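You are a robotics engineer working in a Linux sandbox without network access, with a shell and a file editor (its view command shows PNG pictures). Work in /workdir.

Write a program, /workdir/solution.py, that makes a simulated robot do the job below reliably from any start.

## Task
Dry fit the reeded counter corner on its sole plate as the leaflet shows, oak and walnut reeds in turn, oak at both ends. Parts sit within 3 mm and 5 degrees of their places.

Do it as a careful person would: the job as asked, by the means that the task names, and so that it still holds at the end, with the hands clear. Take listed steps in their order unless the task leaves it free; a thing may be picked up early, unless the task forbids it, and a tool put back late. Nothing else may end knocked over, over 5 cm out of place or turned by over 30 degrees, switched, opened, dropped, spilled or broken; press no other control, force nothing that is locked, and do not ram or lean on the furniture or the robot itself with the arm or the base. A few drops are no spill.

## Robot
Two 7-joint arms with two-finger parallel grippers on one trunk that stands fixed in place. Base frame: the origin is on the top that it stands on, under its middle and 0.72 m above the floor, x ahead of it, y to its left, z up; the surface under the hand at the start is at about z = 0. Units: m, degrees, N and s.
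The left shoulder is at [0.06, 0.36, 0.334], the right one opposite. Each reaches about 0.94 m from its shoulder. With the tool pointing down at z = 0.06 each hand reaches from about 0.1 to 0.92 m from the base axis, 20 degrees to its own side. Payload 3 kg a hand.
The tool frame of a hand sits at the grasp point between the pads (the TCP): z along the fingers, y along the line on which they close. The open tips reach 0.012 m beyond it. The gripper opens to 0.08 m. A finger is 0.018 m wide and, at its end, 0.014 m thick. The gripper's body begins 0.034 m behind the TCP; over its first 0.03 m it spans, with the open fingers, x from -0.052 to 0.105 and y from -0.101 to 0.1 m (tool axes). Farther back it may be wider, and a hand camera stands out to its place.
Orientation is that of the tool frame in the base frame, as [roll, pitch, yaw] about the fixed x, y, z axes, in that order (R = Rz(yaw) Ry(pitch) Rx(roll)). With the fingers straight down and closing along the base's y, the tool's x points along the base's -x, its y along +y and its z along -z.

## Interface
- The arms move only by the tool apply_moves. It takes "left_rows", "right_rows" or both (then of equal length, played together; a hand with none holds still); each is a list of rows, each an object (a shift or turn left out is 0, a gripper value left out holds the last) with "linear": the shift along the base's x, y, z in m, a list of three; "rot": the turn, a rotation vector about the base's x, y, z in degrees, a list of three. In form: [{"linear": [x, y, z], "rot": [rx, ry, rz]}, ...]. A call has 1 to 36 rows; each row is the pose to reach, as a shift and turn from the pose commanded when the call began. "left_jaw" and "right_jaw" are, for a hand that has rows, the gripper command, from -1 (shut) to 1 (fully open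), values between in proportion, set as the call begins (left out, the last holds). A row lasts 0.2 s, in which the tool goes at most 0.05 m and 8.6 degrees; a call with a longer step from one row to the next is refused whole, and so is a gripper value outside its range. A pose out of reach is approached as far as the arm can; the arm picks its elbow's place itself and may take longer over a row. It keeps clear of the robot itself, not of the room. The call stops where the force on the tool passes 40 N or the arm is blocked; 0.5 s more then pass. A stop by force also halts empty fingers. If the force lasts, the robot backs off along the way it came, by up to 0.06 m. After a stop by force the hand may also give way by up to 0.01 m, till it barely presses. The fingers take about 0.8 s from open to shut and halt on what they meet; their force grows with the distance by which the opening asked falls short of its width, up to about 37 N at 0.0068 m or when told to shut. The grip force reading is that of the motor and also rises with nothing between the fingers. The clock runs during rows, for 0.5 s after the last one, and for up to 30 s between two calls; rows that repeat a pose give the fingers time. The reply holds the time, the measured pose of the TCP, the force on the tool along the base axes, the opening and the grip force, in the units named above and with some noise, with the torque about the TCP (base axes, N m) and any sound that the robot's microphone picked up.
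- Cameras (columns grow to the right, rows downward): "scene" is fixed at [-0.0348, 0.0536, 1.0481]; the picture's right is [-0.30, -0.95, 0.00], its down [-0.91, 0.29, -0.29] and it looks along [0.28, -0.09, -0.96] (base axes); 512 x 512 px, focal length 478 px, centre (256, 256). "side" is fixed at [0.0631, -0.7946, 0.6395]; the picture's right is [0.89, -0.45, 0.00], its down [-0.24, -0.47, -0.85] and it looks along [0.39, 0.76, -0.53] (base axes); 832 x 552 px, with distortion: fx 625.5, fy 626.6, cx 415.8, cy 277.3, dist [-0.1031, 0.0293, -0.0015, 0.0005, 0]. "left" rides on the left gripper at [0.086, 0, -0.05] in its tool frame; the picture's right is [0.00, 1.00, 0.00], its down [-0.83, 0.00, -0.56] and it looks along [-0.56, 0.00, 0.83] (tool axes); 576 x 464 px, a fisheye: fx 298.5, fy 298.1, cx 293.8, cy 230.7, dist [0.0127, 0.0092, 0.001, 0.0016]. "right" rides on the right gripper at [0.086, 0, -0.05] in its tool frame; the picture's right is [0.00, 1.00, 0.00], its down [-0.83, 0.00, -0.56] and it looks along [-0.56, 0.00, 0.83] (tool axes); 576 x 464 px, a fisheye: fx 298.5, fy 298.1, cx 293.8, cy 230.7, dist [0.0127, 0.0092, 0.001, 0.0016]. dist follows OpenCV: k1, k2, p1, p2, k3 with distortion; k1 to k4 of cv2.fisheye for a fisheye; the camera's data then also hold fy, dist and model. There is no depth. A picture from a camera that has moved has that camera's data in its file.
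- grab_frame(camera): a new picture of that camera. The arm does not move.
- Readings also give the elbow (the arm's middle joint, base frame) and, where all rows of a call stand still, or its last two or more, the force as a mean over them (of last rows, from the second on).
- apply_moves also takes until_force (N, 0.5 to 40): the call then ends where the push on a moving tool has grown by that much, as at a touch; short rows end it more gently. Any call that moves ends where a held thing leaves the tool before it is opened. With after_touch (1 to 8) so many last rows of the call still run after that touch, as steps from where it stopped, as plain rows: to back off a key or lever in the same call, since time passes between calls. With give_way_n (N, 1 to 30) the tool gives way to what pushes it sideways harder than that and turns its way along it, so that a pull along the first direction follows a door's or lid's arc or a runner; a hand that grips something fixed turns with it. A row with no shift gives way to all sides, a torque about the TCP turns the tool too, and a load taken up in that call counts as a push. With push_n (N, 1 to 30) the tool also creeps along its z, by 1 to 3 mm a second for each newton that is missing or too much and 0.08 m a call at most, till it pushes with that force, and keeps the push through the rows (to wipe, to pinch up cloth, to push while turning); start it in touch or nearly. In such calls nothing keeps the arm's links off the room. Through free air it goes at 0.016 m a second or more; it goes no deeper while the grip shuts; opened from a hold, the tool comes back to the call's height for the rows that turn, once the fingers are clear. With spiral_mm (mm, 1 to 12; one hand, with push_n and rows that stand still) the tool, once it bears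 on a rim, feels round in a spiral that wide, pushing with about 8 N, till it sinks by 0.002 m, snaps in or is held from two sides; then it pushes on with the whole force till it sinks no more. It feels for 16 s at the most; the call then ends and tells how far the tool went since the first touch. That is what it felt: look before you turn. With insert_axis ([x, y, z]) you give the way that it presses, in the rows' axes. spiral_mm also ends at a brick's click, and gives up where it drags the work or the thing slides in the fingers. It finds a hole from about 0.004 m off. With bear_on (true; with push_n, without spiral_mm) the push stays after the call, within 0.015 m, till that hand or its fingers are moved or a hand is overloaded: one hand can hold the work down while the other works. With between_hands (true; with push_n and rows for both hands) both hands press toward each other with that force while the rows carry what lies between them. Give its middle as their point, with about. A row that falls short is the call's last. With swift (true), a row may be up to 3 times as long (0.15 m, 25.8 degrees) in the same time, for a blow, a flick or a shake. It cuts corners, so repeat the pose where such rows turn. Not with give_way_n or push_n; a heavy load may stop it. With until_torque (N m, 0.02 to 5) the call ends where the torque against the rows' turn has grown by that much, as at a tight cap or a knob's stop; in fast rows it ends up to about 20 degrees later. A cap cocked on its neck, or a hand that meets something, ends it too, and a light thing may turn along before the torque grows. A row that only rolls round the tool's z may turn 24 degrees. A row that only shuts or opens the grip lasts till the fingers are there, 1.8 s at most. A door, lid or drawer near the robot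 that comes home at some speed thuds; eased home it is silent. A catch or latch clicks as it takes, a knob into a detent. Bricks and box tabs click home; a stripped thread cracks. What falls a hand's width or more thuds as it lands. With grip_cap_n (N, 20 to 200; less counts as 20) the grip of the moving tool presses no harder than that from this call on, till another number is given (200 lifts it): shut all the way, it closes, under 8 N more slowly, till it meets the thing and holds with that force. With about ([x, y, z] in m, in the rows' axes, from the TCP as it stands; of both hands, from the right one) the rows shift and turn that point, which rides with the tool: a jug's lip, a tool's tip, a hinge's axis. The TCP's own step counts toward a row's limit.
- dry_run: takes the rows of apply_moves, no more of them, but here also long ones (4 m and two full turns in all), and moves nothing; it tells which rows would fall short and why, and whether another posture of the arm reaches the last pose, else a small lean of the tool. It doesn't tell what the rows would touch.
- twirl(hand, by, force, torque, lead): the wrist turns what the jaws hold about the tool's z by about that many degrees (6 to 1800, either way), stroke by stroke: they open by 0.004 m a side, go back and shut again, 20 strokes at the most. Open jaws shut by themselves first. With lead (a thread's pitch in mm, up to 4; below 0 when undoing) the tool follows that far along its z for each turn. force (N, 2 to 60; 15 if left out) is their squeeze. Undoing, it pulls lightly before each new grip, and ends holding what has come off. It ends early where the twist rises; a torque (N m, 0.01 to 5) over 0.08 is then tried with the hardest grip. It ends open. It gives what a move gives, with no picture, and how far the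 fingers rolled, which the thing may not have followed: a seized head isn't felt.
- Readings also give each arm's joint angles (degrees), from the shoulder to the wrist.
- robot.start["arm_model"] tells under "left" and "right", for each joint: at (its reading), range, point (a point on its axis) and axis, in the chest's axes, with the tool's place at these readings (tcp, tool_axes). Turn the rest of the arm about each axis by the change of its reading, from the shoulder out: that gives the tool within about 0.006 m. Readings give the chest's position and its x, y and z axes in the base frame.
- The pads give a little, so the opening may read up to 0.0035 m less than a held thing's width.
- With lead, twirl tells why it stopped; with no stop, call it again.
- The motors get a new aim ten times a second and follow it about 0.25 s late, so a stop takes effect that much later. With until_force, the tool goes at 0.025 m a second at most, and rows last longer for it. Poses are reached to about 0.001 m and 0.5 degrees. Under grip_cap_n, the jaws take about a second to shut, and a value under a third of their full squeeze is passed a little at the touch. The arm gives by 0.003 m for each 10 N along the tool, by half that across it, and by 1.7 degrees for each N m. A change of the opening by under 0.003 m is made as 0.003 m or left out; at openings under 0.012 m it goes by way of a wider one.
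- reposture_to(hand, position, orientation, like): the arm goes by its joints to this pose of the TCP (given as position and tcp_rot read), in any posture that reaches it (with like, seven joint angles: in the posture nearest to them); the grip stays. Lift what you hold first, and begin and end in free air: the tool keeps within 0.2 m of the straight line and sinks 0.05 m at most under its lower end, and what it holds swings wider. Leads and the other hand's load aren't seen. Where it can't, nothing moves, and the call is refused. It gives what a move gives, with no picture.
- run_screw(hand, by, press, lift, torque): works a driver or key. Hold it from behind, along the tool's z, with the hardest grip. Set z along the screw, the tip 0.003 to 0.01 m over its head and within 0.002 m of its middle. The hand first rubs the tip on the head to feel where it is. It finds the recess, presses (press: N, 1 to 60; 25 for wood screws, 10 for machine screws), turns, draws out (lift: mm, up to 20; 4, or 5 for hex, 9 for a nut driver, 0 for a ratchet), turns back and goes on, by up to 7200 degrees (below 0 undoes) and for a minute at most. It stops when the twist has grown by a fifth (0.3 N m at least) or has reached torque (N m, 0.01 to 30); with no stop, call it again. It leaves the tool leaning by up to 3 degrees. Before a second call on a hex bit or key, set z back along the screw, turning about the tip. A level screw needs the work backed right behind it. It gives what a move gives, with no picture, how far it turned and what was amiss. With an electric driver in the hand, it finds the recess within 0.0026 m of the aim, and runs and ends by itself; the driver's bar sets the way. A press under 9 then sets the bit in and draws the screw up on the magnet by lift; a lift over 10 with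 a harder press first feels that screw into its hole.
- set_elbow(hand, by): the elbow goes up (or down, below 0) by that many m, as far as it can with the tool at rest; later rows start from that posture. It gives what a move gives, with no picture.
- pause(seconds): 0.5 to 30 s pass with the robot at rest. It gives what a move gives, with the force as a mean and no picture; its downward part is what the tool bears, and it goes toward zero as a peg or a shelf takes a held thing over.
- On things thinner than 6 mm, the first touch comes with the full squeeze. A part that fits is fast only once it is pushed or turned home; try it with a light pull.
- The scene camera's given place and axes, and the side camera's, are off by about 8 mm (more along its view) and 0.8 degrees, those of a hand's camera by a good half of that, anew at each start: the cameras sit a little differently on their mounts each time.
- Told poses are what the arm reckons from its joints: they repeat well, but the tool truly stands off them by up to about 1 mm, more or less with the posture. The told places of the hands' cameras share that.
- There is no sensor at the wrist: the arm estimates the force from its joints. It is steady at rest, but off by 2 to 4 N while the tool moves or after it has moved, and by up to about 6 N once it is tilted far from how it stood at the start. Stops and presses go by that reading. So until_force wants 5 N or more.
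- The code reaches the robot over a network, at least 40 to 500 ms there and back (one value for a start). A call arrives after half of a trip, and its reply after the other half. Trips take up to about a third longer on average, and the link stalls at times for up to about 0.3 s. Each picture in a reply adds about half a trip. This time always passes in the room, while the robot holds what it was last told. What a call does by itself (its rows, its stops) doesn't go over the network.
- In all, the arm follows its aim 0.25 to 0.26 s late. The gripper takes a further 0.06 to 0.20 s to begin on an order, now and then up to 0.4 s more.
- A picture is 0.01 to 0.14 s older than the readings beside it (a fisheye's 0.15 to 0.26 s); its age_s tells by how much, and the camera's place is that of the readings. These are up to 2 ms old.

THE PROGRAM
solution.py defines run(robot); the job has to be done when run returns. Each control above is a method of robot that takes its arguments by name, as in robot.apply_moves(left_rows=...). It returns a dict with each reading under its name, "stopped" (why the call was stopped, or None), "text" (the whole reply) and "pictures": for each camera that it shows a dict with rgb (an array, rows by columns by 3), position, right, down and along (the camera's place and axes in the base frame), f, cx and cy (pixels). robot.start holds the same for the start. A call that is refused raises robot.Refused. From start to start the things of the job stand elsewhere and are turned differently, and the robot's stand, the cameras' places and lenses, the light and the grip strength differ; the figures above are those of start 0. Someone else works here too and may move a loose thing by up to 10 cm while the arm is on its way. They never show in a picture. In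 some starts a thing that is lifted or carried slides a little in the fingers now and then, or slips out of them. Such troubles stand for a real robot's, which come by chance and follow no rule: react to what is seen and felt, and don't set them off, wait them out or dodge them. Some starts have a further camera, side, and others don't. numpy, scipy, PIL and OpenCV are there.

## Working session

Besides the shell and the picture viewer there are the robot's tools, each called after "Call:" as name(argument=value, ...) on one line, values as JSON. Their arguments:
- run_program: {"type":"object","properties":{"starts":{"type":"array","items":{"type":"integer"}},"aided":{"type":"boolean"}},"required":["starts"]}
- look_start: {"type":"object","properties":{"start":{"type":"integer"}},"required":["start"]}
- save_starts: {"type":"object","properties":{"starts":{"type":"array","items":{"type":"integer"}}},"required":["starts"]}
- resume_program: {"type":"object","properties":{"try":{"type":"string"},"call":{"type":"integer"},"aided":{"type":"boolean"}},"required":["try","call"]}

Start 0 reads:
clock: 0.0
left_position: [0.4204, 0.3083, 0.3483]
left_tcp_rot: [180.0, 0.0, 180.0]
left_ft_force: [0.0, 0.0, 0.0]
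left_moment: [0.0, 0.0, 0.0]
left_grip_width: 0.0801
left_finger_force: 0.0
left_joint angles: [6.9, -33.8, 1.1, 148.7, 0.6, 65.0, 7.6]
left_elbow: [-0.0459, 0.371, 0.6431]
right_position: [0.5207, -0.1686, 0.2734]
right_tcp_rot: [-180.0, 0.0, 180.0]
right_ft_force: [0.0, 0.0, 0.0]
right_moment: [0.0, 0.0, 0.0]
right_grip_width: 0.0801
right_finger_force: 0.1
right_joint angles: [-13.4, -5.2, 35.6, 132.7, 3.8, 51.6, 19.7]
right_elbow: [0.108, -0.3221, 0.6549]
chest position: [0.0002, 0.0001, 0.3341]
chest axes: [[1.0, 0.0, 0.0], [0.0, 1.0, 0.0], [0.0, 0.0, 1.0]]
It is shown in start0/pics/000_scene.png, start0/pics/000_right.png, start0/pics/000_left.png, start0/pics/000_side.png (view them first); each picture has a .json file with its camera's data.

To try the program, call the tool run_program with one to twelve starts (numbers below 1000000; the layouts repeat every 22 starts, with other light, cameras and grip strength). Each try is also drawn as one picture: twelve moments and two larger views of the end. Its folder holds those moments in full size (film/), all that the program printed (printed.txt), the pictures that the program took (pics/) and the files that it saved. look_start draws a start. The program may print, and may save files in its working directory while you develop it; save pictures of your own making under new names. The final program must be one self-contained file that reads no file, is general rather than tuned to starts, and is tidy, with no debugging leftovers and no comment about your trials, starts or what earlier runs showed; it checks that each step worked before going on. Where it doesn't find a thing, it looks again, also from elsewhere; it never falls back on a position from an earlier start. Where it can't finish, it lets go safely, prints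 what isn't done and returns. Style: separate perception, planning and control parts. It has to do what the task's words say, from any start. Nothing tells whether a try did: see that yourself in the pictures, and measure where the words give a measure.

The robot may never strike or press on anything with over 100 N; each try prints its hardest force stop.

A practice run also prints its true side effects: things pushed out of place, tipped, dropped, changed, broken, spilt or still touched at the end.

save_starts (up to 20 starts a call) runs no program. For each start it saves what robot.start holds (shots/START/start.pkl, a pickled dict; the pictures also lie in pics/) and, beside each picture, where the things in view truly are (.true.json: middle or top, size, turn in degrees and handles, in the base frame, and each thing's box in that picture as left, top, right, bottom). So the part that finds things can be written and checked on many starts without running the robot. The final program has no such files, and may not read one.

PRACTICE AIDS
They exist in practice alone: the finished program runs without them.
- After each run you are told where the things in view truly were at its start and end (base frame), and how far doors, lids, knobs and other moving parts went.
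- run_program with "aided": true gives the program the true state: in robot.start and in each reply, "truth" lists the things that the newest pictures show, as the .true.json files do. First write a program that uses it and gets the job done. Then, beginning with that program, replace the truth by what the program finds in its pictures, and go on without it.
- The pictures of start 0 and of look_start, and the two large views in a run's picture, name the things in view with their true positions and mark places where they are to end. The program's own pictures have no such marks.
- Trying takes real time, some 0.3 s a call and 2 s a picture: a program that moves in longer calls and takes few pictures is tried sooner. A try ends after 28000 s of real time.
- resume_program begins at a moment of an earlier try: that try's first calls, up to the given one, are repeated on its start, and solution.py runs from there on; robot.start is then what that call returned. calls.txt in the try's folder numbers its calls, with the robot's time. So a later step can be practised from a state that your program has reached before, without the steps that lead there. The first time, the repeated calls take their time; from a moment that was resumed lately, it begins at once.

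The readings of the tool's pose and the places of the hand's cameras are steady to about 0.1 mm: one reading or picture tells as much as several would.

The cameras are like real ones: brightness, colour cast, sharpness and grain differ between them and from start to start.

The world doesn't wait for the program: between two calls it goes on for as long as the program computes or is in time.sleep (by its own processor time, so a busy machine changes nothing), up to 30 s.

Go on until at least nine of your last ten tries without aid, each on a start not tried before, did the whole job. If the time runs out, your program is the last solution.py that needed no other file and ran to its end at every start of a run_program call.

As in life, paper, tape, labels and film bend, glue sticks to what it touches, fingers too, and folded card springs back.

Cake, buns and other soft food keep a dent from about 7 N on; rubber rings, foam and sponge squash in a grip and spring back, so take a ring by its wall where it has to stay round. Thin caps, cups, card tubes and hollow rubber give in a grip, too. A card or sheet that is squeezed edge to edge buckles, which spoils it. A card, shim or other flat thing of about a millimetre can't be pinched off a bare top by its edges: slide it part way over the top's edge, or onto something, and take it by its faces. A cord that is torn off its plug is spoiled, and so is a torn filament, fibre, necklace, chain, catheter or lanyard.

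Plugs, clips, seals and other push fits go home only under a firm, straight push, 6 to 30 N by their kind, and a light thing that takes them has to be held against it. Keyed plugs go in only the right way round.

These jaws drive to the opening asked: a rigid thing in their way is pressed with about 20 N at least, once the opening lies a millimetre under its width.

```bash
cd /workdir; ls -laR . | head -60; nproc; free -g; python3 -c "import cv2, numpy, scipy; print(cv2.__version__, numpy.__version__, scipy.__version__)"
```

```text
.:
total 16
drwxr-xr-x  4 agent agent 4096 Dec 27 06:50 .
drwxr-xr-x 22 root  root  4096 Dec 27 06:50 ..
drwxr-xr-x  2 agent agent 4096 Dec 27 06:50 pics
drwxr-xr-x  3 agent agent 4096 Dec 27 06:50 start0

./pics:
total 8
drwxr-xr-x 2 agent agent 4096 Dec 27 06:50 .
drwxr-xr-x 4 agent agent 4096 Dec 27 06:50 ..

./start0:
total 12
drwxr-xr-x 3 agent agent 4096 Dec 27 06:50 .
drwxr-xr-x 4 agent agent 4096 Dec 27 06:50 ..
drwxr-xr-x 2 agent agent 4096 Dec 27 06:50 pics

./start0/pics:
total 1780
drwxr-xr-x 2 agent agent   4096 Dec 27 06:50 .
drwxr-xr-x 3 agent agent   4096 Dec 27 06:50 ..
-rw-r--r-- 1 agent agent    266 Jan  1  1970 000_left.json
-rw-r--r-- 1 agent agent 382777 Jan  1  1970 000_left.png
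-rw-r--r-- 1 agent agent    270 Jan  1  1970 000_right.json
-rw-r--r-- 1 agent agent 400428 Jan  1  1970 000_right.png
-rw-r--r-- 1 agent agent    200 Jan  1  1970 000_scene.json
-rw-r--r-- 1 agent agent 400068 Jan  1  1970 000_scene.png
-rw-r--r-- 1 agent agent    278 Jan  1  1970 000_side.json
-rw-r--r-- 1 agent agent 607470 Jan  1  1970 000_side.png
2
               total        used        free      shared  buff/cache   available
Mem:               3           0           3           0           0           3
Swap:              0           0           0
4.12.0 2.3.5 1.16.1
```

View /workdir/start0/pics/000_scene.png

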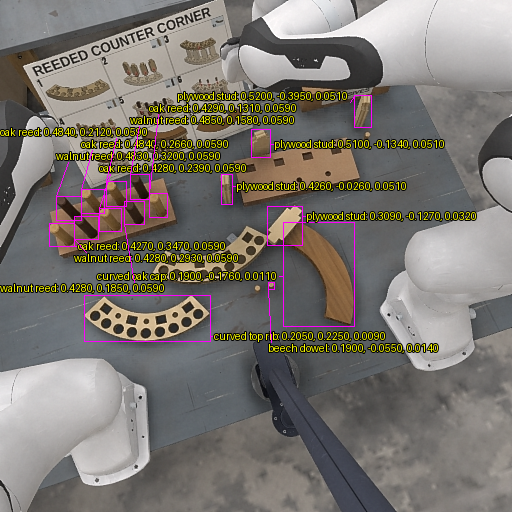

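View /workdir/start0/pics/000_right.png

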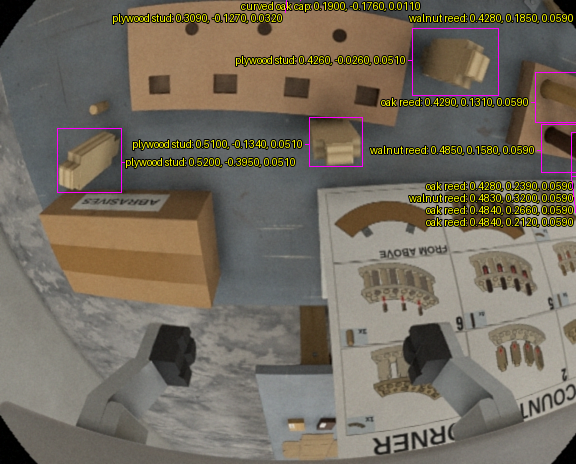

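View /workdir/start0/pics/000_left.png

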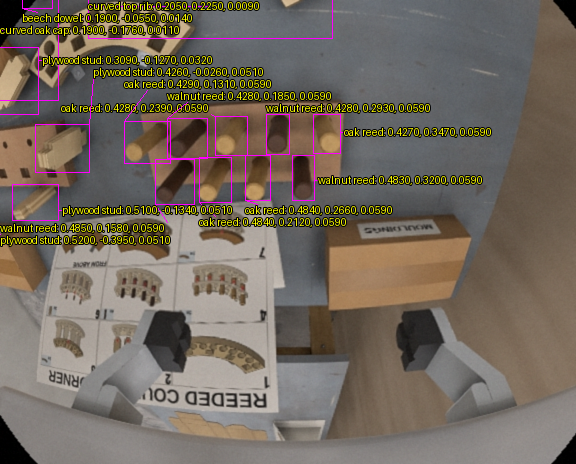

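View /workdir/start0/pics/000_side.png

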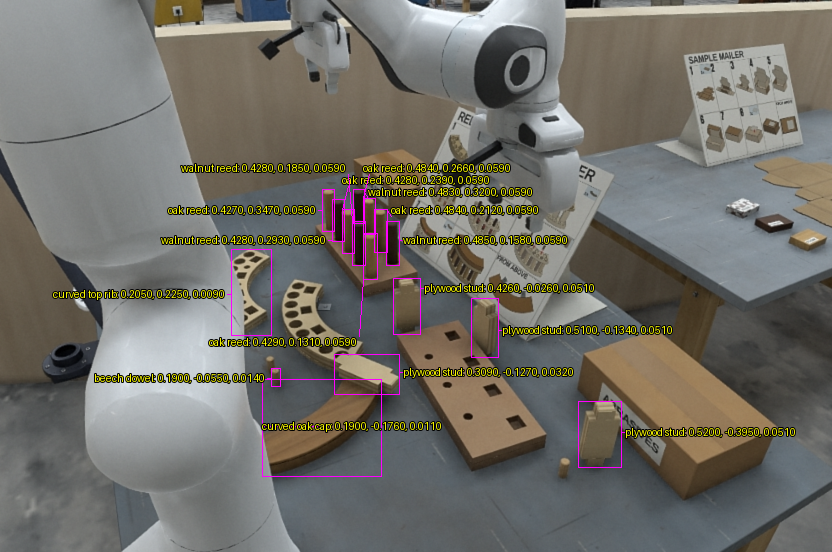

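Call:
save_starts(starts=[0,1,2,3,4,5,6,7,8,9,10])

```text
shots/0: start.pkl, pics/000_scene.true.json, pics/000_right.true.json, pics/000_left.true.json, pics/000_side.true.json
shots/1: start.pkl, pics/000_scene.true.json, pics/000_right.true.json, pics/000_left.true.json, pics/000_side.true.json
shots/2: start.pkl, pics/000_scene.true.json, pics/000_right.true.json, pics/000_left.true.json, pics/000_side.true.json
shots/3: start.pkl, pics/000_scene.true.json, pics/000_right.true.json, pics/000_left.true.json, pics/000_side.true.json
shots/4: start.pkl, pics/000_scene.true.json, pics/000_right.true.json, pics/000_left.true.json, pics/000_side.true.json
shots/5: start.pkl, pics/000_scene.true.json, pics/000_right.true.json, pics/000_left.true.json, pics/000_side.true.json
shots/6: start.pkl, pics/000_scene.true.json, pics/000_right.true.json, pics/000_left.true.json, pics/000_side.true.json
shots/7: start.pkl, pics/000_scene.true.json, pics/000_right.true.json, pics/000_left.true.json, pics/000_side.true.json
shots/8: start.pkl, pics/000_scene.true.json, pics/000_right.true.json, pics/000_left.true.json, pics/000_side.true.json
shots/9: start.pkl, pics/000_scene.true.json, pics/000_right.true.json, pics/000_left.true.json, pics/000_side.true.json
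shots/10: start.pkl, pics/000_scene.true.json, pics/000_right.true.json, pics/000_left.true.json, pics/000_side.true.json
```

```bash
cd /workdir; cat start0/pics/*.json; ls -R shots | head -40
```

```text
{"position": [0.3329, 0.309, 0.3985], "right": [0.0001, 1.0, -0.001], "down": [0.8272, 0.0005, 0.562], "along": [0.562, -0.0009, -0.8272], "f": 298.5, "cx": 293.8, "cy": 230.7, "fy": 298.1, "dist": [0.0127, 0.0092, 0.001, 0.0016], "model": "fisheye", "age_s": 0.207}{"position": [0.4338, -0.169, 0.3239], "right": [0.0004, 1.0, -0.0015], "down": [0.8276, 0.0005, 0.5614], "along": [0.5614, -0.0014, -0.8276], "f": 298.5, "cx": 293.8, "cy": 230.7, "fy": 298.1, "dist": [0.0127, 0.0092, 0.001, 0.0016], "model": "fisheye", "age_s": 0.196}{"position": [-0.0348, 0.0536, 1.0481], "right": [-0.3027, -0.9531, 0.0], "down": [-0.9123, 0.2898, -0.2892], "along": [0.2756, -0.0876, -0.9573], "f": 478.2, "cx": 256.0, "cy": 256.0, "age_s": 0.084}{"position": [0.0631, -0.7946, 0.6395], "right": [0.8907, -0.4545, 0.0], "down": [-0.2403, -0.4708, -0.8489], "along": [0.3858, 0.7561, -0.5286], "f": 625.5, "cx": 415.8, "cy": 277.3, "fy": 626.6, "dist": [-0.1031, 0.0293, -0.0015, 0.0005, 0], "model": "radial", "age_s": 0.074}shots:
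0
1
10
2
3
4
5
6
7
8
9

shots/0:
pics
start.pkl

shots/0/pics:
000_left.json
000_left.png
000_left.true.json
000_right.json
000_right.png
000_right.true.json
000_scene.json
000_scene.png
000_scene.true.json
000_side.json
000_side.png
000_side.true.json

shots/1:
pics
start.pkl

shots/1/pics:
000_left.json
000_left.png
000_left.true.json
000_right.json
```

```bash
cd /workdir; cat shots/0/pics/000_scene.true.json; echo; python3 -c "
import pickle
s=pickle.load(open('shots/0/start.pkl','rb'))
for k,v in s.items():
    if k=='pictures':
        for c,p in v.items(): print(c,{a:(b if a!='rgb' else b.shape) for a,b in p.items()})
    else: print(k,v)
"
```

```text
{"time_s": 0.0, "things": [{"name": "curved top rib", "centre": [0.205, 0.225, 0.009], "size": [0.273, 0.098, 0.018], "yaw": -107.0, "tilt": 0, "foot_top_z": [0.0, 0.018], "box": [84, 295, 210, 341]}, {"name": "curved oak cap", "centre": [0.19, -0.176, 0.011], "size": [0.273, 0.098, 0.022], "yaw": 9.0, "tilt": 0, "foot_top_z": [0.0, 0.022], "box": [283, 222, 354, 326]}, {"name": "oak reed", "centre": [0.427, 0.347, 0.059], "size": [0.022, 0.022, 0.105], "yaw": -90.0, "tilt": 0, "foot_top_z": [0.006, 0.111], "box": [49, 223, 74, 246]}, {"name": "walnut reed", "centre": [0.428, 0.293, 0.059], "size": [0.022, 0.022, 0.105], "yaw": -90.0, "tilt": 0, "foot_top_z": [0.006, 0.111], "box": [74, 216, 98, 239]}, {"name": "oak reed", "centre": [0.428, 0.239, 0.059], "size": [0.022, 0.022, 0.105], "yaw": -90.0, "tilt": 0, "foot_top_z": [0.006, 0.111], "box": [99, 208, 121, 231]}, {"name": "walnut reed", "centre": [0.483, 0.32, 0.059], "size": [0.022, 0.022, 0.105], "yaw": -90.0, "tilt": 0, "foot_top_z": [0.006, 0.111], "box": [56, 196, 81, 220]}, {"name": "oak reed", "centre": [0.484, 0.266, 0.059], "size": [0.022, 0.022, 0.105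], "yaw": -90.0, "tilt": 0, "foot_top_z": [0.006, 0.111], "box": [81, 189, 104, 213]}, {"name": "walnut reed", "centre": [0.428, 0.185, 0.059], "size": [0.022, 0.022, 0.105], "yaw": -90.0, "tilt": 0, "foot_top_z": [0.006, 0.111], "box": [124, 201, 144, 224]}, {"name": "oak reed", "centre": [0.484, 0.212, 0.059], "size": [0.022, 0.022, 0.105], "yaw": -90.0, "tilt": 0, "foot_top_z": [0.006, 0.111], "box": [106, 181, 126, 206]}, {"name": "walnut reed", "centre": [0.485, 0.158, 0.059], "size": [0.022, 0.022, 0.105], "yaw": -90.0, "tilt": 0, "foot_top_z": [0.006, 0.111], "box": [130, 174, 149, 199]}, {"name": "oak reed", "centre": [0.429, 0.131, 0.059], "size": [0.022, 0.022, 0.105], "yaw": -90.0, "tilt": 0, "foot_top_z": [0.006, 0.111], "box": [149, 193, 167, 217]}, {"name": "plywood stud", "centre": [0.51, -0.134, 0.051], "size": [0.04, 0.018, 0.102], "yaw": -85.0, "tilt": 0, "foot_top_z": [0.0, 0.102], "box": [251, 129, 270, 157]}, {"name": "plywood stud", "centre": [0.52, -0.395, 0.051], "size": [0.04, 0.018, 0.102], "yaw": -24.0, "tilt": 0, "foot_top_z": [0.0, 0.102], "box": [354, 95, 371, 127]}, {"name": "plywood stud", "centre": [0.426, -0.026, 0.051], "size": [0.04, 0.018, 0.102], "yaw": 167.0, "tilt": 0, "foot_top_z": [0.0, 0.102], "box": [221, 174, 232, 204]}, {"name": "plywood stud", "centre": [0.309, -0.127, 0.032], "size": [0.04, 0.018, 0.102], "yaw": -147.0, "tilt": 88, "foot_top_z": [0.021, 0.043], "box": [267, 206, 302, 245]}, {"name": "beech dowel", "centre": [0.19, -0.055, 0.014], "size": [0.012, 0.012, 0.028], "yaw": 136.0, "tilt": 0, "foot_top_z": [0.0, 0.028], "box": [268, 282, 274, 289]}]}
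stopped None
text clock: 0.0
left_position: [0.4204, 0.3083, 0.3483]
left_tcp_rot: [180.0, 0.0, 180.0]
left_ft_force: [0.0, 0.0, 0.0]
left_moment: [0.0, 0.0, 0.0]
left_grip_width: 0.0801
left_finger_force: 0.0
left_joint angles: [6.9, -33.8, 1.1, 148.7, 0.6, 65.0, 7.6]
left_elbow: [-0.0459, 0.371, 0.6431]
right_position: [0.5207, -0.1686, 0.2734]
right_tcp_rot: [-180.0, 0.0, 180.0]
right_ft_force: [0.0, 0.0, 0.0]
right_moment: [0.0, 0.0, 0.0]
right_grip_width: 0.0801
right_finger_force: 0.1
right_joint angles: [-13.4, -5.2, 35.6, 132.7, 3.8, 51.6, 19.7]
right_elbow: [0.108, -0.3221, 0.6549]
chest position: [0.0002, 0.0001, 0.3341]
chest axes: [[1.0, 0.0, 0.0], [0.0, 1.0, 0.0], [0.0, 0.0, 1.0]]
clock 0.0
left_position [0.4204, 0.3083, 0.3483]
left_tcp_rot [180.0, 0.0, 180.0]
left_ft_force [0.0, 0.0, 0.0]
left_moment [0.0, 0.0, 0.0]
left_grip_width 0.0801
left_finger_force 0.0
left_joint angles [6.9, -33.8, 1.1, 148.7, 0.6, 65.0, 7.6]
left_elbow [-0.0459, 0.371, 0.6431]
right_position [0.5207, -0.1686, 0.2734]
right_tcp_rot [-180.0, 0.0, 180.0]
right_ft_force [0.0, 0.0, 0.0]
right_moment [0.0, 0.0, 0.0]
right_grip_width 0.0801
right_finger_force 0.1
right_joint angles [-13.4, -5.2, 35.6, 132.7, 3.8, 51.6, 19.7]
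right_elbow [0.108, -0.3221, 0.6549]
chest position [0.0002, 0.0001, 0.3341]
chest axes [[1.0, 0.0, 0.0], [0.0, 1.0, 0.0], [0.0, 0.0, 1.0]]
scene {'position': array([-0.0348,  0.0536,  1.0481]), 'right': array([-0.3027, -0.9531,  0.    ]), 'down': array([-0.9123,  0.2898, -0.2892]), 'along': array([ 0.2756, -0.0876, -0.9573]), 'f': 478.2, 'cx': 256.0, 'cy': 256.0, 'age_s': 0.084, 'rgb': (512, 512, 3)}
right {'position': array([ 0.4338, -0.169 ,  0.3239]), 'right': array([ 4.0e-04,  1.0e+00, -1.5e-03]), 'down': array([8.276e-01, 5.000e-04, 5.614e-01]), 'along': array([ 0.5614, -0.0014, -0.8276]), 'f': 298.5, 'cx': 293.8, 'cy': 230.7, 'fy': 298.1, 'dist': array([0.0127, 0.0092, 0.001 , 0.0016]), 'model': 'fisheye', 'age_s': 0.196, 'rgb': (464, 576, 3)}
left {'position': array([0.3329, 0.309 , 0.3985]), 'right': array([ 1.e-04,  1.e+00, -1.e-03]), 'down': array([8.272e-01, 5.000e-04, 5.620e-01]), 'along': array([ 0.562 , -0.0009, -0.8272]), 'f': 298.5, 'cx': 293.8, 'cy': 230.7, 'fy': 298.1, 'dist': array([0.0127, 0.0092, 0.001 , 0.0016]), 'model': 'fisheye', 'age_s': 0.207, 'rgb': (464, 576, 3)}
side {'position': array([ 0.0631, -0.7946,  0.6395]), 'right': array([ 0.8907, -0.4545,  0.    ]), 'down': array([-0.2403, -0.4708, -0.8489]), 'along': array([ 0.3858,  0.7561, -0.5286]), 'f': 625.5, 'cx': 415.8, 'cy': 277.3, 'fy': 626.6, 'dist': array([-0.1031,  0.0293, -0.0015,  0.0005,  0.    ]), 'model': 'radial', 'age_s': 0.074, 'rgb': (552, 832, 3)}
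arm_model {'left': {'at': [6.92, -33.76, 1.09, 148.72, 0.65, 65.03, 7.56], 'range': [[-164.0, 164.0], [-99.0, 99.0], [-164.0, 164.0], [6.0, 174.0], [-164.0, 164.0], [-33.0, 179.0], [-209.0, 119.0]], 'point': [[0.06, 0.36, 0.0], [0.06, 0.36, 0.0], [-0.1143, 0.3812, 0.2627], [-0.0464, 0.3713, 0.3086], [0.3331, 0.3201, 0.2213], [0.3331, 0.3201, 0.2213], [0.4203, 0.3086, 0.1143]], 'axis': [[0.0, 0.0, -1.0], [0.1205, 0.9927, 0.0], [0.5517, -0.067, -0.8314], [0.1361, 0.9906, 0.0105], [-0.8988, 0.119, 0.422], [0.1314, 0.9913, 0.0003], [-0.0002, -0.0003, 1.0]], 'slides': [False, False, False, False, False, False, False], 'tcp': [0.4203, 0.3086, 0.0143], 'tool_axes': [[-1.0, -0.0002, -0.0002], [-0.0002, 1.0, 0.0003], [0.0002, 0.0003, -1.0]]}, 'right': {'at': [-13.35, -5.18, 35.57, 132.71, 3.84, 51.59, 19.72], 'range': [[-164.0, 164.0], [-99.0, 99.0], [-164.0, 164.0], [6.0, 174.0], [-164.0, 164.0], [-33.0, 179.0], [-209.0, 119.0]], 'point': [[0.06, -0.36, 0.0], [0.06, -0.36, 0.0], [0.0322, -0.3534, 0.3147], [0.1084, -0.3222, 0.3208], [0.4378, -0.1982, 0.1466], [0.4378, -0.1982, 0.1466], [0.5206, -0.1686, 0.0396]], 'axis': [[0.0, 0.0, 1.0], [0.231, 0.973, 0.0], [-0.0878, 0.0209, 0.9959], [-0.3757, 0.9252, -0.0525], [0.7374, 0.2642, -0.6216], [-0.3373, 0.9414, 0.0], [-0.0003, -0.0002, -1.0]], 'slides': [False, False, False, False, False, False, False], 'tcp': [0.5206, -0.1686, -0.0604], 'tool_axes': [[-1.0, 0.0001, 0.0003], [0.0001, 1.0, -0.0002], [-0.0003, -0.0002, -1.0]]}}
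```

```bash
cd /workdir; mkdir -p v; python3 -c "
import cv2,numpy as np
ims=[cv2.imread(f'shots/{i}/pics/000_scene.png') for i in range(6)]
cv2.imwrite('v/a.png',np.vstack([np.hstack(ims[:3]),np.hstack(ims[3:6])]))
im=cv2.imread('shots/0/pics/000_scene.png')
cv2.imwrite('v/b.png',cv2.resize(im[0:360,0:400],None,fx=3,fy=3,interpolation=cv2.INTER_CUBIC))
"
```

```text
(no output)
```

View /workdir/v/a.png

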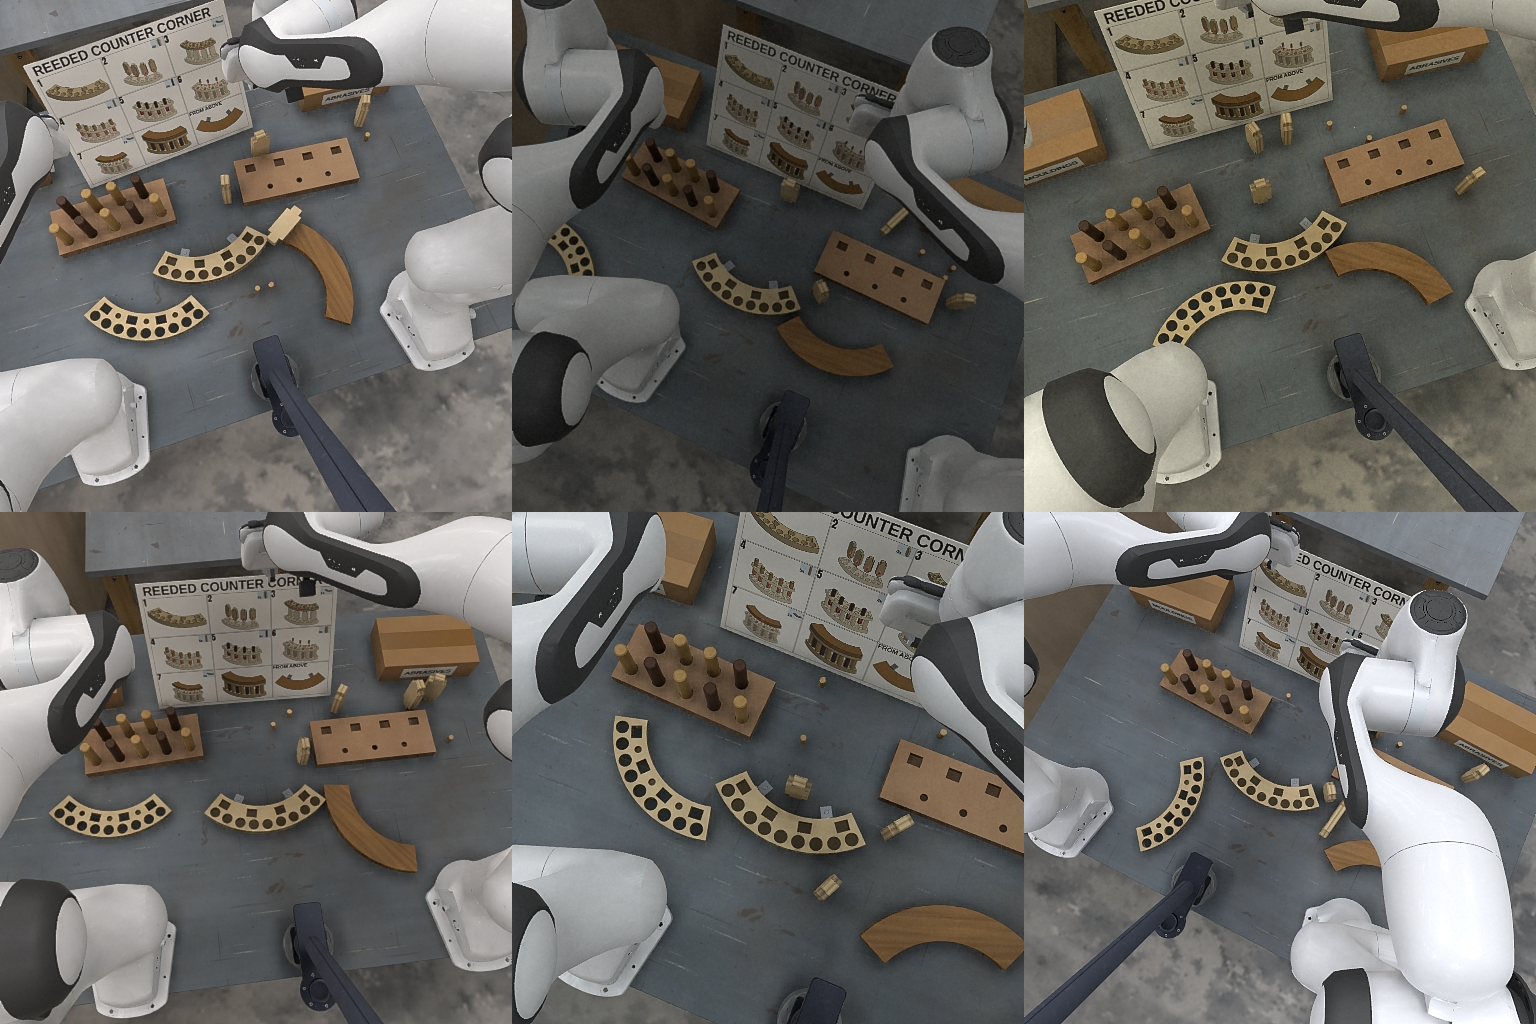

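View /workdir/v/b.png

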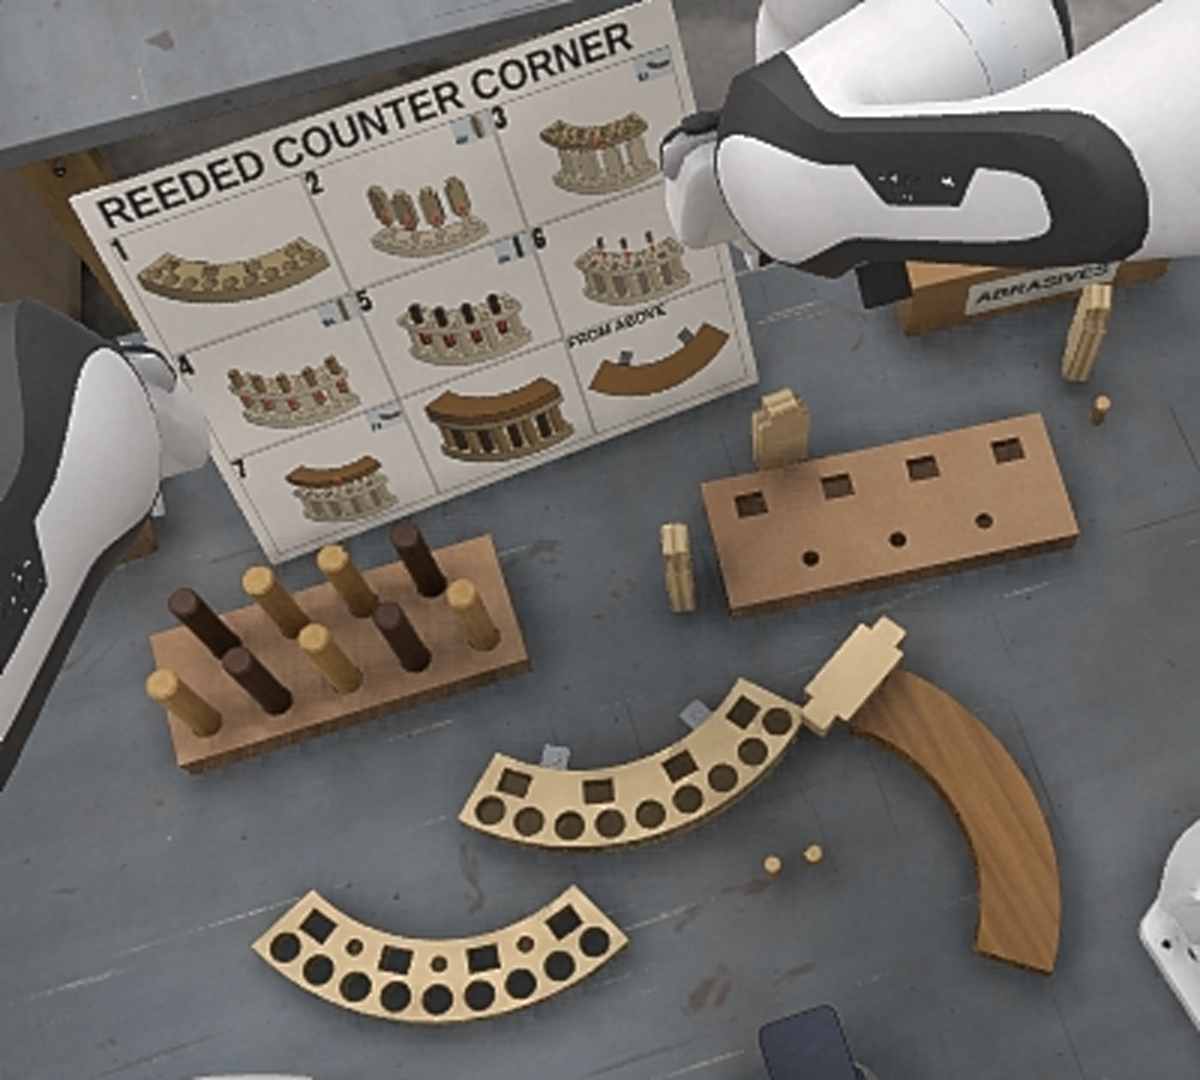

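Call:
save_starts(starts=[11,12,13,14,15,16,17,18,19,20,21])

```text
shots/11: start.pkl, pics/000_scene.true.json, pics/000_right.true.json, pics/000_left.true.json, pics/000_side.true.json
shots/12: start.pkl, pics/000_scene.true.json, pics/000_right.true.json, pics/000_left.true.json, pics/000_side.true.json
shots/13: start.pkl, pics/000_scene.true.json, pics/000_right.true.json, pics/000_left.true.json, pics/000_side.true.json
shots/14: start.pkl, pics/000_scene.true.json, pics/000_right.true.json, pics/000_left.true.json, pics/000_side.true.json
shots/15: start.pkl, pics/000_scene.true.json, pics/000_right.true.json, pics/000_left.true.json, pics/000_side.true.json
shots/16: start.pkl, pics/000_scene.true.json, pics/000_right.true.json, pics/000_left.true.json, pics/000_side.true.json
shots/17: start.pkl, pics/000_scene.true.json, pics/000_right.true.json, pics/000_left.true.json, pics/000_side.true.json
shots/18: start.pkl, pics/000_scene.true.json, pics/000_right.true.json, pics/000_left.true.json, pics/000_side.true.json
shots/19: start.pkl, pics/000_scene.true.json, pics/000_right.true.json, pics/000_left.true.json, pics/000_side.true.json
shots/20: start.pkl, pics/000_scene.true.json, pics/000_right.true.json, pics/000_left.true.json, pics/000_side.true.json
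shots/21: start.pkl, pics/000_scene.true.json, pics/000_right.true.json, pics/000_left.true.json, pics/000_side.true.json
```

```bash
cd /workdir; cat > tr.py <<'E'
import json,glob,sys
def truth(s):
    T={}
    for f in glob.glob(f'shots/{s}/pics/*.true.json'):
        for t in json.load(open(f))['things']:
            T[(t['name'],tuple(t.get('centre',t.get('top',[]))))]=t
    return sorted(T.values(),key=lambda t:t['name'])
if __name__=='__main__':
    for s in map(int,sys.argv[1:]):
        print('==',s, [f.split('_')[-1][:-4] for f in glob.glob(f'shots/{s}/pics/*.png')])
        T=truth(s)
        for t in T:
            if 'reed' in t['name'] and t['tilt']==0: continue
            print('  ',t['name'],t.get('centre'),t['size'],t['yaw'],t['tilt'],t.get('foot_top_z'),{k:v for k,v in t.items() if k not in('name','centre','size','yaw','tilt','foot_top_z','box')} or '')
        print('   reeds',len([t for t in T if 'reed' in t['name']]))
E
python3 tr.py 0 1 2 3 4 5 6 7 8 9 10
```

```text
== 0 ['scene', 'left', 'right', 'side']
   beech dowel [0.19, -0.055, 0.014] [0.012, 0.012, 0.028] 136.0 0 [0.0, 0.028] 
   curved oak cap [0.19, -0.176, 0.011] [0.273, 0.098, 0.022] 9.0 0 [0.0, 0.022] 
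   curved top rib [0.205, 0.225, 0.009] [0.273, 0.098, 0.018] -107.0 0 [0.0, 0.018] 
   plywood stud [0.51, -0.134, 0.051] [0.04, 0.018, 0.102] -85.0 0 [0.0, 0.102] 
   plywood stud [0.52, -0.395, 0.051] [0.04, 0.018, 0.102] -24.0 0 [0.0, 0.102] 
   plywood stud [0.426, -0.026, 0.051] [0.04, 0.018, 0.102] 167.0 0 [0.0, 0.102] 
   plywood stud [0.309, -0.127, 0.032] [0.04, 0.018, 0.102] -147.0 88 [0.021, 0.043] 
   reeds 9
== 1 ['scene', 'left', 'right', 'side']
   beech dowel [0.476, -0.221, 0.014] [0.012, 0.012, 0.028] -1.0 0 [0.0, 0.028] 
   curved oak cap [0.192, -0.039, 0.011] [0.273, 0.098, 0.022] -85.0 0 [0.0, 0.022] 
   curved top rib [0.137, 0.607, 0.009] [0.273, 0.098, 0.018] 55.0 0 [0.0, 0.018] 
   plywood stud [0.295, 0.038, 0.051] [0.04, 0.018, 0.102] -134.0 0 [0.0, 0.102] 
   plywood stud [0.488, 0.195, 0.051] [0.04, 0.018, 0.102] -89.0 0 [0.0, 0.102] 
   plywood stud [0.4, -0.253, 0.051] [0.04, 0.018, 0.102] 105.0 0 [0.0, 0.102] 
   plywood stud [0.538, -0.063, 0.02] [0.04, 0.018, 0.102] 89.0 90 [0.0, 0.04] 
   reeds 9
== 2 ['scene', 'left', 'right', 'side']
   beech dowel [0.508, -0.29, 0.014] [0.012, 0.012, 0.028] -171.0 0 [0.0, 0.028] 
   curved oak cap [0.181, -0.141, 0.011] [0.273, 0.098, 0.022] 55.0 0 [0.0, 0.022] 
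   curved top rib [0.201, 0.23, 0.009] [0.273, 0.098, 0.018] 98.0 0 [0.0, 0.018] 
   plywood stud [0.406, 0.067, 0.051] [0.04, 0.018, 0.102] 91.0 0 [0.0, 0.102] 
   plywood stud [0.523, -0.024, 0.051] [0.04, 0.018, 0.102] 173.0 0 [0.0, 0.102] 
   plywood stud [0.523, 0.046, 0.051] [0.04, 0.018, 0.102] 18.0 0 [0.0, 0.102] 
   plywood stud [0.3, -0.352, 0.051] [0.04, 0.018, 0.102] 107.0 0 [0.0, 0.102] 
   reeds 9
== 3 ['scene', 'left', 'right', 'side']
   beech dowel [0.412, -0.403, 0.014] [0.012, 0.012, 0.028] 98.0 0 [0.0, 0.028] 
   curved oak cap [0.219, -0.165, 0.011] [0.273, 0.098, 0.022] -142.0 0 [0.0, 0.022] 
   curved top rib [0.317, 0.395, 0.009] [0.273, 0.098, 0.018] -96.0 0 [0.0, 0.018] 
   plywood stud [0.532, -0.38, 0.051] [0.04, 0.018, 0.102] -115.0 0 [0.0, 0.102] 
   plywood stud [0.527, -0.153, 0.051] [0.04, 0.018, 0.102] 144.0 0 [0.0, 0.102] 
   plywood stud [0.519, -0.331, 0.051] [0.04, 0.018, 0.102] -173.0 0 [0.0, 0.102] 
   plywood stud [0.406, -0.049, 0.051] [0.04, 0.018, 0.102] -180.0 0 [0.0, 0.102] 
   reeds 9
== 4 ['scene', 'left', 'right', 'side']
   beech dowel [0.539, 0.183, 0.014] [0.012, 0.012, 0.028] 107.0 0 [0.0, 0.028] 
   curved oak cap [0.206, -0.155, 0.011] [0.273, 0.098, 0.022] 109.0 0 [0.0, 0.022] 
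   curved top rib [0.267, 0.385, 0.009] [0.273, 0.098, 0.018] -121.0 0 [0.0, 0.018] 
   plywood stud [0.337, -0.021, 0.051] [0.04, 0.018, 0.102] 141.0 0 [0.0, 0.102] 
   plywood stud [0.338, 0.152, 0.051] [0.04, 0.018, 0.102] -87.0 0 [0.0, 0.102] 
   plywood stud [0.204, 0.05, 0.051] [0.04, 0.018, 0.102] -25.0 0 [0.0, 0.102] 
   plywood stud [0.462, -0.303, 0.051] [0.04, 0.018, 0.102] 29.0 0 [0.0, 0.102] 
   reeds 9
== 5 ['scene', 'left', 'right', 'side']
   beech dowel [0.516, 0.004, 0.014] [0.012, 0.012, 0.028] 81.0 0 [0.0, 0.028] 
   curved oak cap [0.239, -0.374, 0.011] [0.273, 0.098, 0.022] 100.0 0 [0.0, 0.022] 
   curved top rib [0.144, 0.133, 0.009] [0.273, 0.098, 0.018] -5.0 0 [0.0, 0.018] 
   plywood stud [0.521, -0.228, 0.051] [0.04, 0.018, 0.102] -75.0 0 [0.0, 0.102] 
   plywood stud [0.285, -0.232, 0.02] [0.04, 0.018, 0.102] 81.0 90 [0.0, 0.04] 
   plywood stud [0.528, -0.486, 0.051] [0.04, 0.018, 0.102] 156.0 0 [0.0, 0.102] 
   plywood stud [0.334, -0.193, 0.051] [0.04, 0.018, 0.102] -145.0 0 [0.0, 0.102] 
   reeds 9
== 6 ['scene', 'left', 'right', 'side']
   beech dowel [0.44, -0.608, 0.014] [0.012, 0.012, 0.028] 57.0 0 [0.0, 0.028] 
   curved oak cap [0.225, -0.532, 0.011] [0.273, 0.098, 0.022] 62.0 0 [0.0, 0.022] 
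   curved top rib [0.207, 0.125, 0.009] [0.273, 0.098, 0.018] -127.0 0 [0.0, 0.018] 
   plywood stud [0.534, -0.444, 0.051] [0.04, 0.018, 0.102] 29.0 0 [0.0, 0.102] 
   plywood stud [0.516, -0.086, 0.051] [0.04, 0.018, 0.102] -66.0 0 [0.0, 0.102] 
   plywood stud [0.5, -0.186, 0.051] [0.04, 0.018, 0.102] 24.0 0 [0.0, 0.102] 
   plywood stud [0.514, -0.345, 0.051] [0.04, 0.018, 0.102] -99.0 0 [0.0, 0.102] 
   reeds 9
== 7 ['scene', 'left', 'right', 'side']
   beech dowel [0.475, -0.094, 0.014] [0.012, 0.012, 0.028] -150.0 0 [0.0, 0.028] 
   curved oak cap [0.236, -0.192, 0.011] [0.273, 0.098, 0.022] -84.0 0 [0.0, 0.022] 
   curved top rib [0.158, 0.591, 0.009] [0.273, 0.098, 0.018] 134.0 0 [0.0, 0.018] 
   plywood stud [0.344, 0.227, 0.051] [0.04, 0.018, 0.102] 44.0 0 [0.0, 0.102] 
   plywood stud [0.462, 0.131, 0.051] [0.04, 0.018, 0.102] 56.0 0 [0.0, 0.102] 
   plywood stud [0.481, 0.02, 0.051] [0.04, 0.018, 0.102] -101.0 0 [0.0, 0.102] 
   plywood stud [0.143, -0.109, 0.051] [0.04, 0.018, 0.102] -83.0 0 [0.0, 0.102] 
   reeds 9
== 8 ['scene', 'left', 'right', 'side']
   beech dowel [0.413, -0.412, 0.014] [0.012, 0.012, 0.028] 146.0 0 [0.0, 0.028] 
   curved oak cap [0.138, -0.176, 0.011] [0.273, 0.098, 0.022] 13.0 0 [0.0, 0.022] 
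   curved top rib [0.211, 0.303, 0.009] [0.273, 0.098, 0.018] -81.0 0 [0.0, 0.018] 
   plywood stud [0.403, -0.001, 0.02] [0.04, 0.018, 0.102] 74.0 90 [0.0, 0.04] 
   plywood stud [0.33, 0.104, 0.053] [0.04, 0.018, 0.102] -134.0 0 [0.002, 0.104] 
   plywood stud [0.434, 0.046, 0.051] [0.04, 0.018, 0.102] -104.0 0 [0.0, 0.102] 
   plywood stud [0.515, -0.025, 0.051] [0.04, 0.018, 0.102] -155.0 0 [0.0, 0.102] 
   reeds 9
== 9 ['scene', 'left', 'right', 'side']
   beech dowel [0.413, 0.091, 0.014] [0.012, 0.012, 0.028] 128.0 0 [0.0, 0.028] 
   curved oak cap [0.298, -0.366, 0.011] [0.273, 0.098, 0.022] 85.0 0 [0.0, 0.022] 
   curved top rib [0.243, 0.452, 0.009] [0.273, 0.098, 0.018] 74.0 0 [0.0, 0.018] 
   plywood stud [0.456, 0.066, 0.051] [0.04, 0.018, 0.102] 124.0 0 [0.0, 0.102] 
   plywood stud [0.198, -0.243, 0.051] [0.04, 0.018, 0.102] -62.0 0 [0.0, 0.102] 
   plywood stud [0.429, -0.024, 0.051] [0.04, 0.018, 0.102] 169.0 0 [0.0, 0.102] 
   plywood stud [0.58, -0.176, 0.009] [0.04, 0.018, 0.102] 86.0 90 [0.0, 0.018] 
   reeds 9
== 10 ['scene', 'left', 'right', 'side']
   beech dowel [0.477, -0.315, 0.014] [0.012, 0.012, 0.028] -168.0 0 [0.0, 0.028] 
   curved oak cap [0.118, -0.574, 0.011] [0.273, 0.098, 0.022] 78.0 0 [0.0, 0.022] 
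   curved top rib [0.169, 0.074, 0.009] [0.273, 0.098, 0.018] 89.0 0 [0.0, 0.018] 
   plywood stud [0.456, -0.614, 0.051] [0.04, 0.018, 0.102] -131.0 0 [0.0, 0.102] 
   plywood stud [0.276, -0.367, 0.051] [0.04, 0.018, 0.102] 146.0 0 [0.0, 0.102] 
   plywood stud [0.409, -0.201, 0.051] [0.04, 0.018, 0.102] 1.0 0 [0.0, 0.102] 
   plywood stud [0.335, -0.602, 0.051] [0.04, 0.018, 0.102] -42.0 0 [0.0, 0.102] 
   reeds 9
```

```bash
cd /workdir; python3 tr.py 11 12 13 14 15 16 17 18 19 20 21 | cut -c1-120 | sed 's/\[0.04, 0.018, 0.102\]//; s/\[0.273, 0.098, 0.0..\]//; s/\[0.012, 0.012, 0.028\]//' | grep -v "reeds 9"; python3 -c "
import cv2,numpy as np
ims=[cv2.imread(f'shots/{i}/pics/000_scene.png')[:430] for i in range(6,22)]
cv2.imwrite('v/a.png',np.vstack([np.hstack(ims[:4]),np.hstack(ims[4:8])]))
cv2.imwrite('v/b.png',np.vstack([np.hstack(ims[8:12]),np.hstack(ims[12:16])]))
"
```

```text
== 11 ['scene', 'left', 'right', 'side']
   beech dowel [0.198, -0.309, 0.014]  -83.0 0 [0.0, 0.028] 
   curved oak cap [0.289, -0.294, 0.011]  -94.0 0 [0.0, 0.022] 
   curved top rib [0.252, 0.168, 0.009]  -124.0 0 [0.0, 0.018] 
   plywood stud [0.421, 0.123, 0.051]  54.0 0 [0.0, 0.102] 
   plywood stud [0.414, -0.432, 0.02]  62.0 90 [0.0, 0.04] 
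   plywood stud [0.516, -0.015, 0.051]  45.0 0 [0.0, 0.102] 
   plywood stud [0.425, -0.005, 0.051]  0.0 0 [0.0, 0.102] 
== 12 ['scene', 'left', 'right', 'side']
   beech dowel [0.182, -0.38, 0.014]  -122.0 0 [0.0, 0.028] 
   curved oak cap [0.119, -0.041, 0.011]  -88.0 0 [0.0, 0.022] 
   curved top rib [0.23, 0.339, 0.009]  -80.0 0 [0.0, 0.018] 
   plywood stud [0.352, -0.021, 0.009]  134.0 90 [0.0, 0.018] 
   plywood stud [0.489, -0.417, 0.051]  61.0 0 [0.0, 0.102] 
   plywood stud [0.259, -0.292, 0.051]  -142.0 0 [0.0, 0.102] 
   plywood stud [0.36, -0.535, 0.02]  4.0 90 [0.0, 0.04] 
== 13 ['scene', 'left', 'right', 'side']
   beech dowel [0.381, 0.132, 0.014]  -5.0 0 [0.0, 0.028] 
   curved oak cap [0.183, -0.059, 0.011]  -98.0 0 [0.0, 0.022] 
   curved top rib [0.068, 0.579, 0.009]  42.0 0 [0.0, 0.018] 
   plywood stud [0.178, 0.199, 0.051]  87.0 0 [0.0, 0.102] 
   plywood stud [0.291, 0.234, 0.051]  20.0 0 [0.0, 0.102] 
   plywood stud [0.313, 0.062, 0.051]  -112.0 0 [0.0, 0.102] 
   plywood stud [0.478, -0.184, 0.051]  -93.0 0 [0.0, 0.102] 
== 14 ['scene', 'left', 'right', 'side']
   beech dowel [0.499, -0.047, 0.014]  -59.0 0 [0.0, 0.028] 
   curved oak cap [0.219, -0.52, 0.011]  163.0 0 [0.0, 0.022] 
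   curved top rib [0.273, 0.146, 0.009]  -102.0 0 [0.0, 0.018] 
   plywood stud [0.486, -0.103, 0.051]  -144.0 0 [0.0, 0.102] 
   plywood stud [0.52, -0.358, 0.051]  -137.0 0 [0.0, 0.102] 
   plywood stud [0.532, -0.222, 0.009]  -14.0 90 [0.0, 0.018] 
   plywood stud [0.347, -0.296, 0.051]  -71.0 0 [0.0, 0.102] 
== 15 ['scene', 'left', 'right', 'side']
   beech dowel [0.453, 0.107, 0.014]  -20.0 0 [0.0, 0.028] 
   curved oak cap [0.15, 0.127, 0.011]  76.0 0 [0.0, 0.022] 
   curved top rib [0.201, 0.538, 0.009]  -35.0 0 [0.0, 0.018] 
   plywood stud [0.38, 0.066, 0.051]  -85.0 0 [0.0, 0.102] 
   plywood stud [0.319, 0.007, 0.051]  -98.0 0 [0.0, 0.102] 
   plywood stud [0.494, 0.092, 0.051]  104.0 0 [0.0, 0.102] 
   plywood stud [0.538, -0.305, 0.051]  55.0 0 [0.0, 0.102] 
== 16 ['scene', 'left', 'right', 'side']
   beech dowel [0.439, 0.085, 0.014]  170.0 0 [0.0, 0.028] 
   curved oak cap [0.29, -0.178, 0.011]  -91.0 0 [0.0, 0.022] 
   curved top rib [0.222, 0.583, 0.009]  36.0 0 [0.0, 0.018] 
   plywood stud [0.331, 0.003, 0.051]  -169.0 0 [0.0, 0.102] 
   plywood stud [0.421, 0.161, 0.051]  -53.0 0 [0.0, 0.102] 
   plywood stud [0.488, 0.078, 0.051]  142.0 0 [0.0, 0.102] 
   plywood stud [0.518, -0.142, 0.051]  -137.0 0 [0.0, 0.102] 
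== 17 ['scene', 'left', 'right', 'side']
   beech dowel [0.465, -0.455, 0.014]  -4.0 0 [0.0, 0.028] 
   curved oak cap [0.245, -0.491, 0.011]  88.0 0 [0.0, 0.022] 
   curved top rib [0.131, 0.18, 0.009]  -11.0 0 [0.0, 0.018] 
   plywood stud [0.309, -0.196, 0.051]  -22.0 0 [0.0, 0.102] 
   plywood stud [0.438, -0.189, 0.051]  12.0 0 [0.0, 0.102] 
   plywood stud [0.424, -0.634, 0.051]  44.0 0 [0.0, 0.102] 
   plywood stud [0.364, -0.655, 0.051]  50.0 0 [0.0, 0.102] 
== 18 ['scene', 'left', 'right', 'side']
   beech dowel [0.421, -0.07, 0.014]  33.0 0 [0.0, 0.028] 
   curved oak cap [0.214, -0.319, 0.011]  105.0 0 [0.0, 0.022] 
   curved top rib [0.129, 0.161, 0.009]  -4.0 0 [0.0, 0.018] 
   plywood stud [0.209, -0.146, 0.051]  -7.0 0 [0.0, 0.102] 
   plywood stud [0.552, -0.282, 0.051]  72.0 0 [0.0, 0.102] 
   plywood stud [0.36, -0.052, 0.01]  -2.0 90 [0.0, 0.02] 
   plywood stud [0.463, -0.441, 0.051]  -101.0 0 [0.0, 0.102] 
== 19 ['scene', 'left', 'right', 'side']
   beech dowel [0.482, -0.086, 0.014]  73.0 0 [0.0, 0.028] 
   curved oak cap [0.209, -0.541, 0.011]  -169.0 0 [0.0, 0.022] 
   curved top rib [0.156, 0.16, 0.009]  160.0 0 [0.0, 0.018] 
   plywood stud [0.431, -0.034, 0.009]  -100.0 90 [0.0, 0.018] 
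   plywood stud [0.35, -0.315, 0.02]  33.0 90 [0.0, 0.04] 
   plywood stud [0.245, -0.288, 0.051]  164.0 0 [0.0, 0.102] 
   plywood stud [0.552, -0.629, 0.009]  4.0 90 [0.0, 0.018] 
== 20 ['scene', 'left', 'right', 'side']
   beech dowel [0.204, -0.222, 0.014]  91.0 0 [0.0, 0.028] 
   curved oak cap [0.127, -0.555, 0.011]  -177.0 0 [0.0, 0.022] 
   curved top rib [0.286, 0.158, 0.009]  117.0 0 [0.0, 0.018] 
   plywood stud [0.476, -0.616, 0.051]  -41.0 0 [0.0, 0.102] 
   plywood stud [0.52, -0.546, 0.051]  -74.0 0 [0.0, 0.102] 
   plywood stud [0.523, -0.3, 0.051]  43.0 0 [0.0, 0.102] 
   plywood stud [0.401, -0.247, 0.051]  67.0 0 [0.0, 0.102] 
== 21 ['scene', 'left', 'right', 'side']
   beech dowel [0.311, 0.086, 0.014]  -56.0 0 [0.0, 0.028] 
   curved oak cap [0.298, -0.31, 0.011]  -98.0 0 [0.0, 0.022] 
   curved top rib [0.243, 0.316, 0.009]  -69.0 0 [0.0, 0.018] 
   plywood stud [0.191, -0.012, 0.051]  -59.0 0 [0.0, 0.102] 
   plywood stud [0.499, 0.02, 0.051]  24.0 0 [0.0, 0.102] 
   plywood stud [0.407, -0.01, 0.051]  -170.0 0 [0.0, 0.102] 
   plywood stud [0.547, -0.287, 0.051]  114.0 0 [0.0, 0.102] 
```

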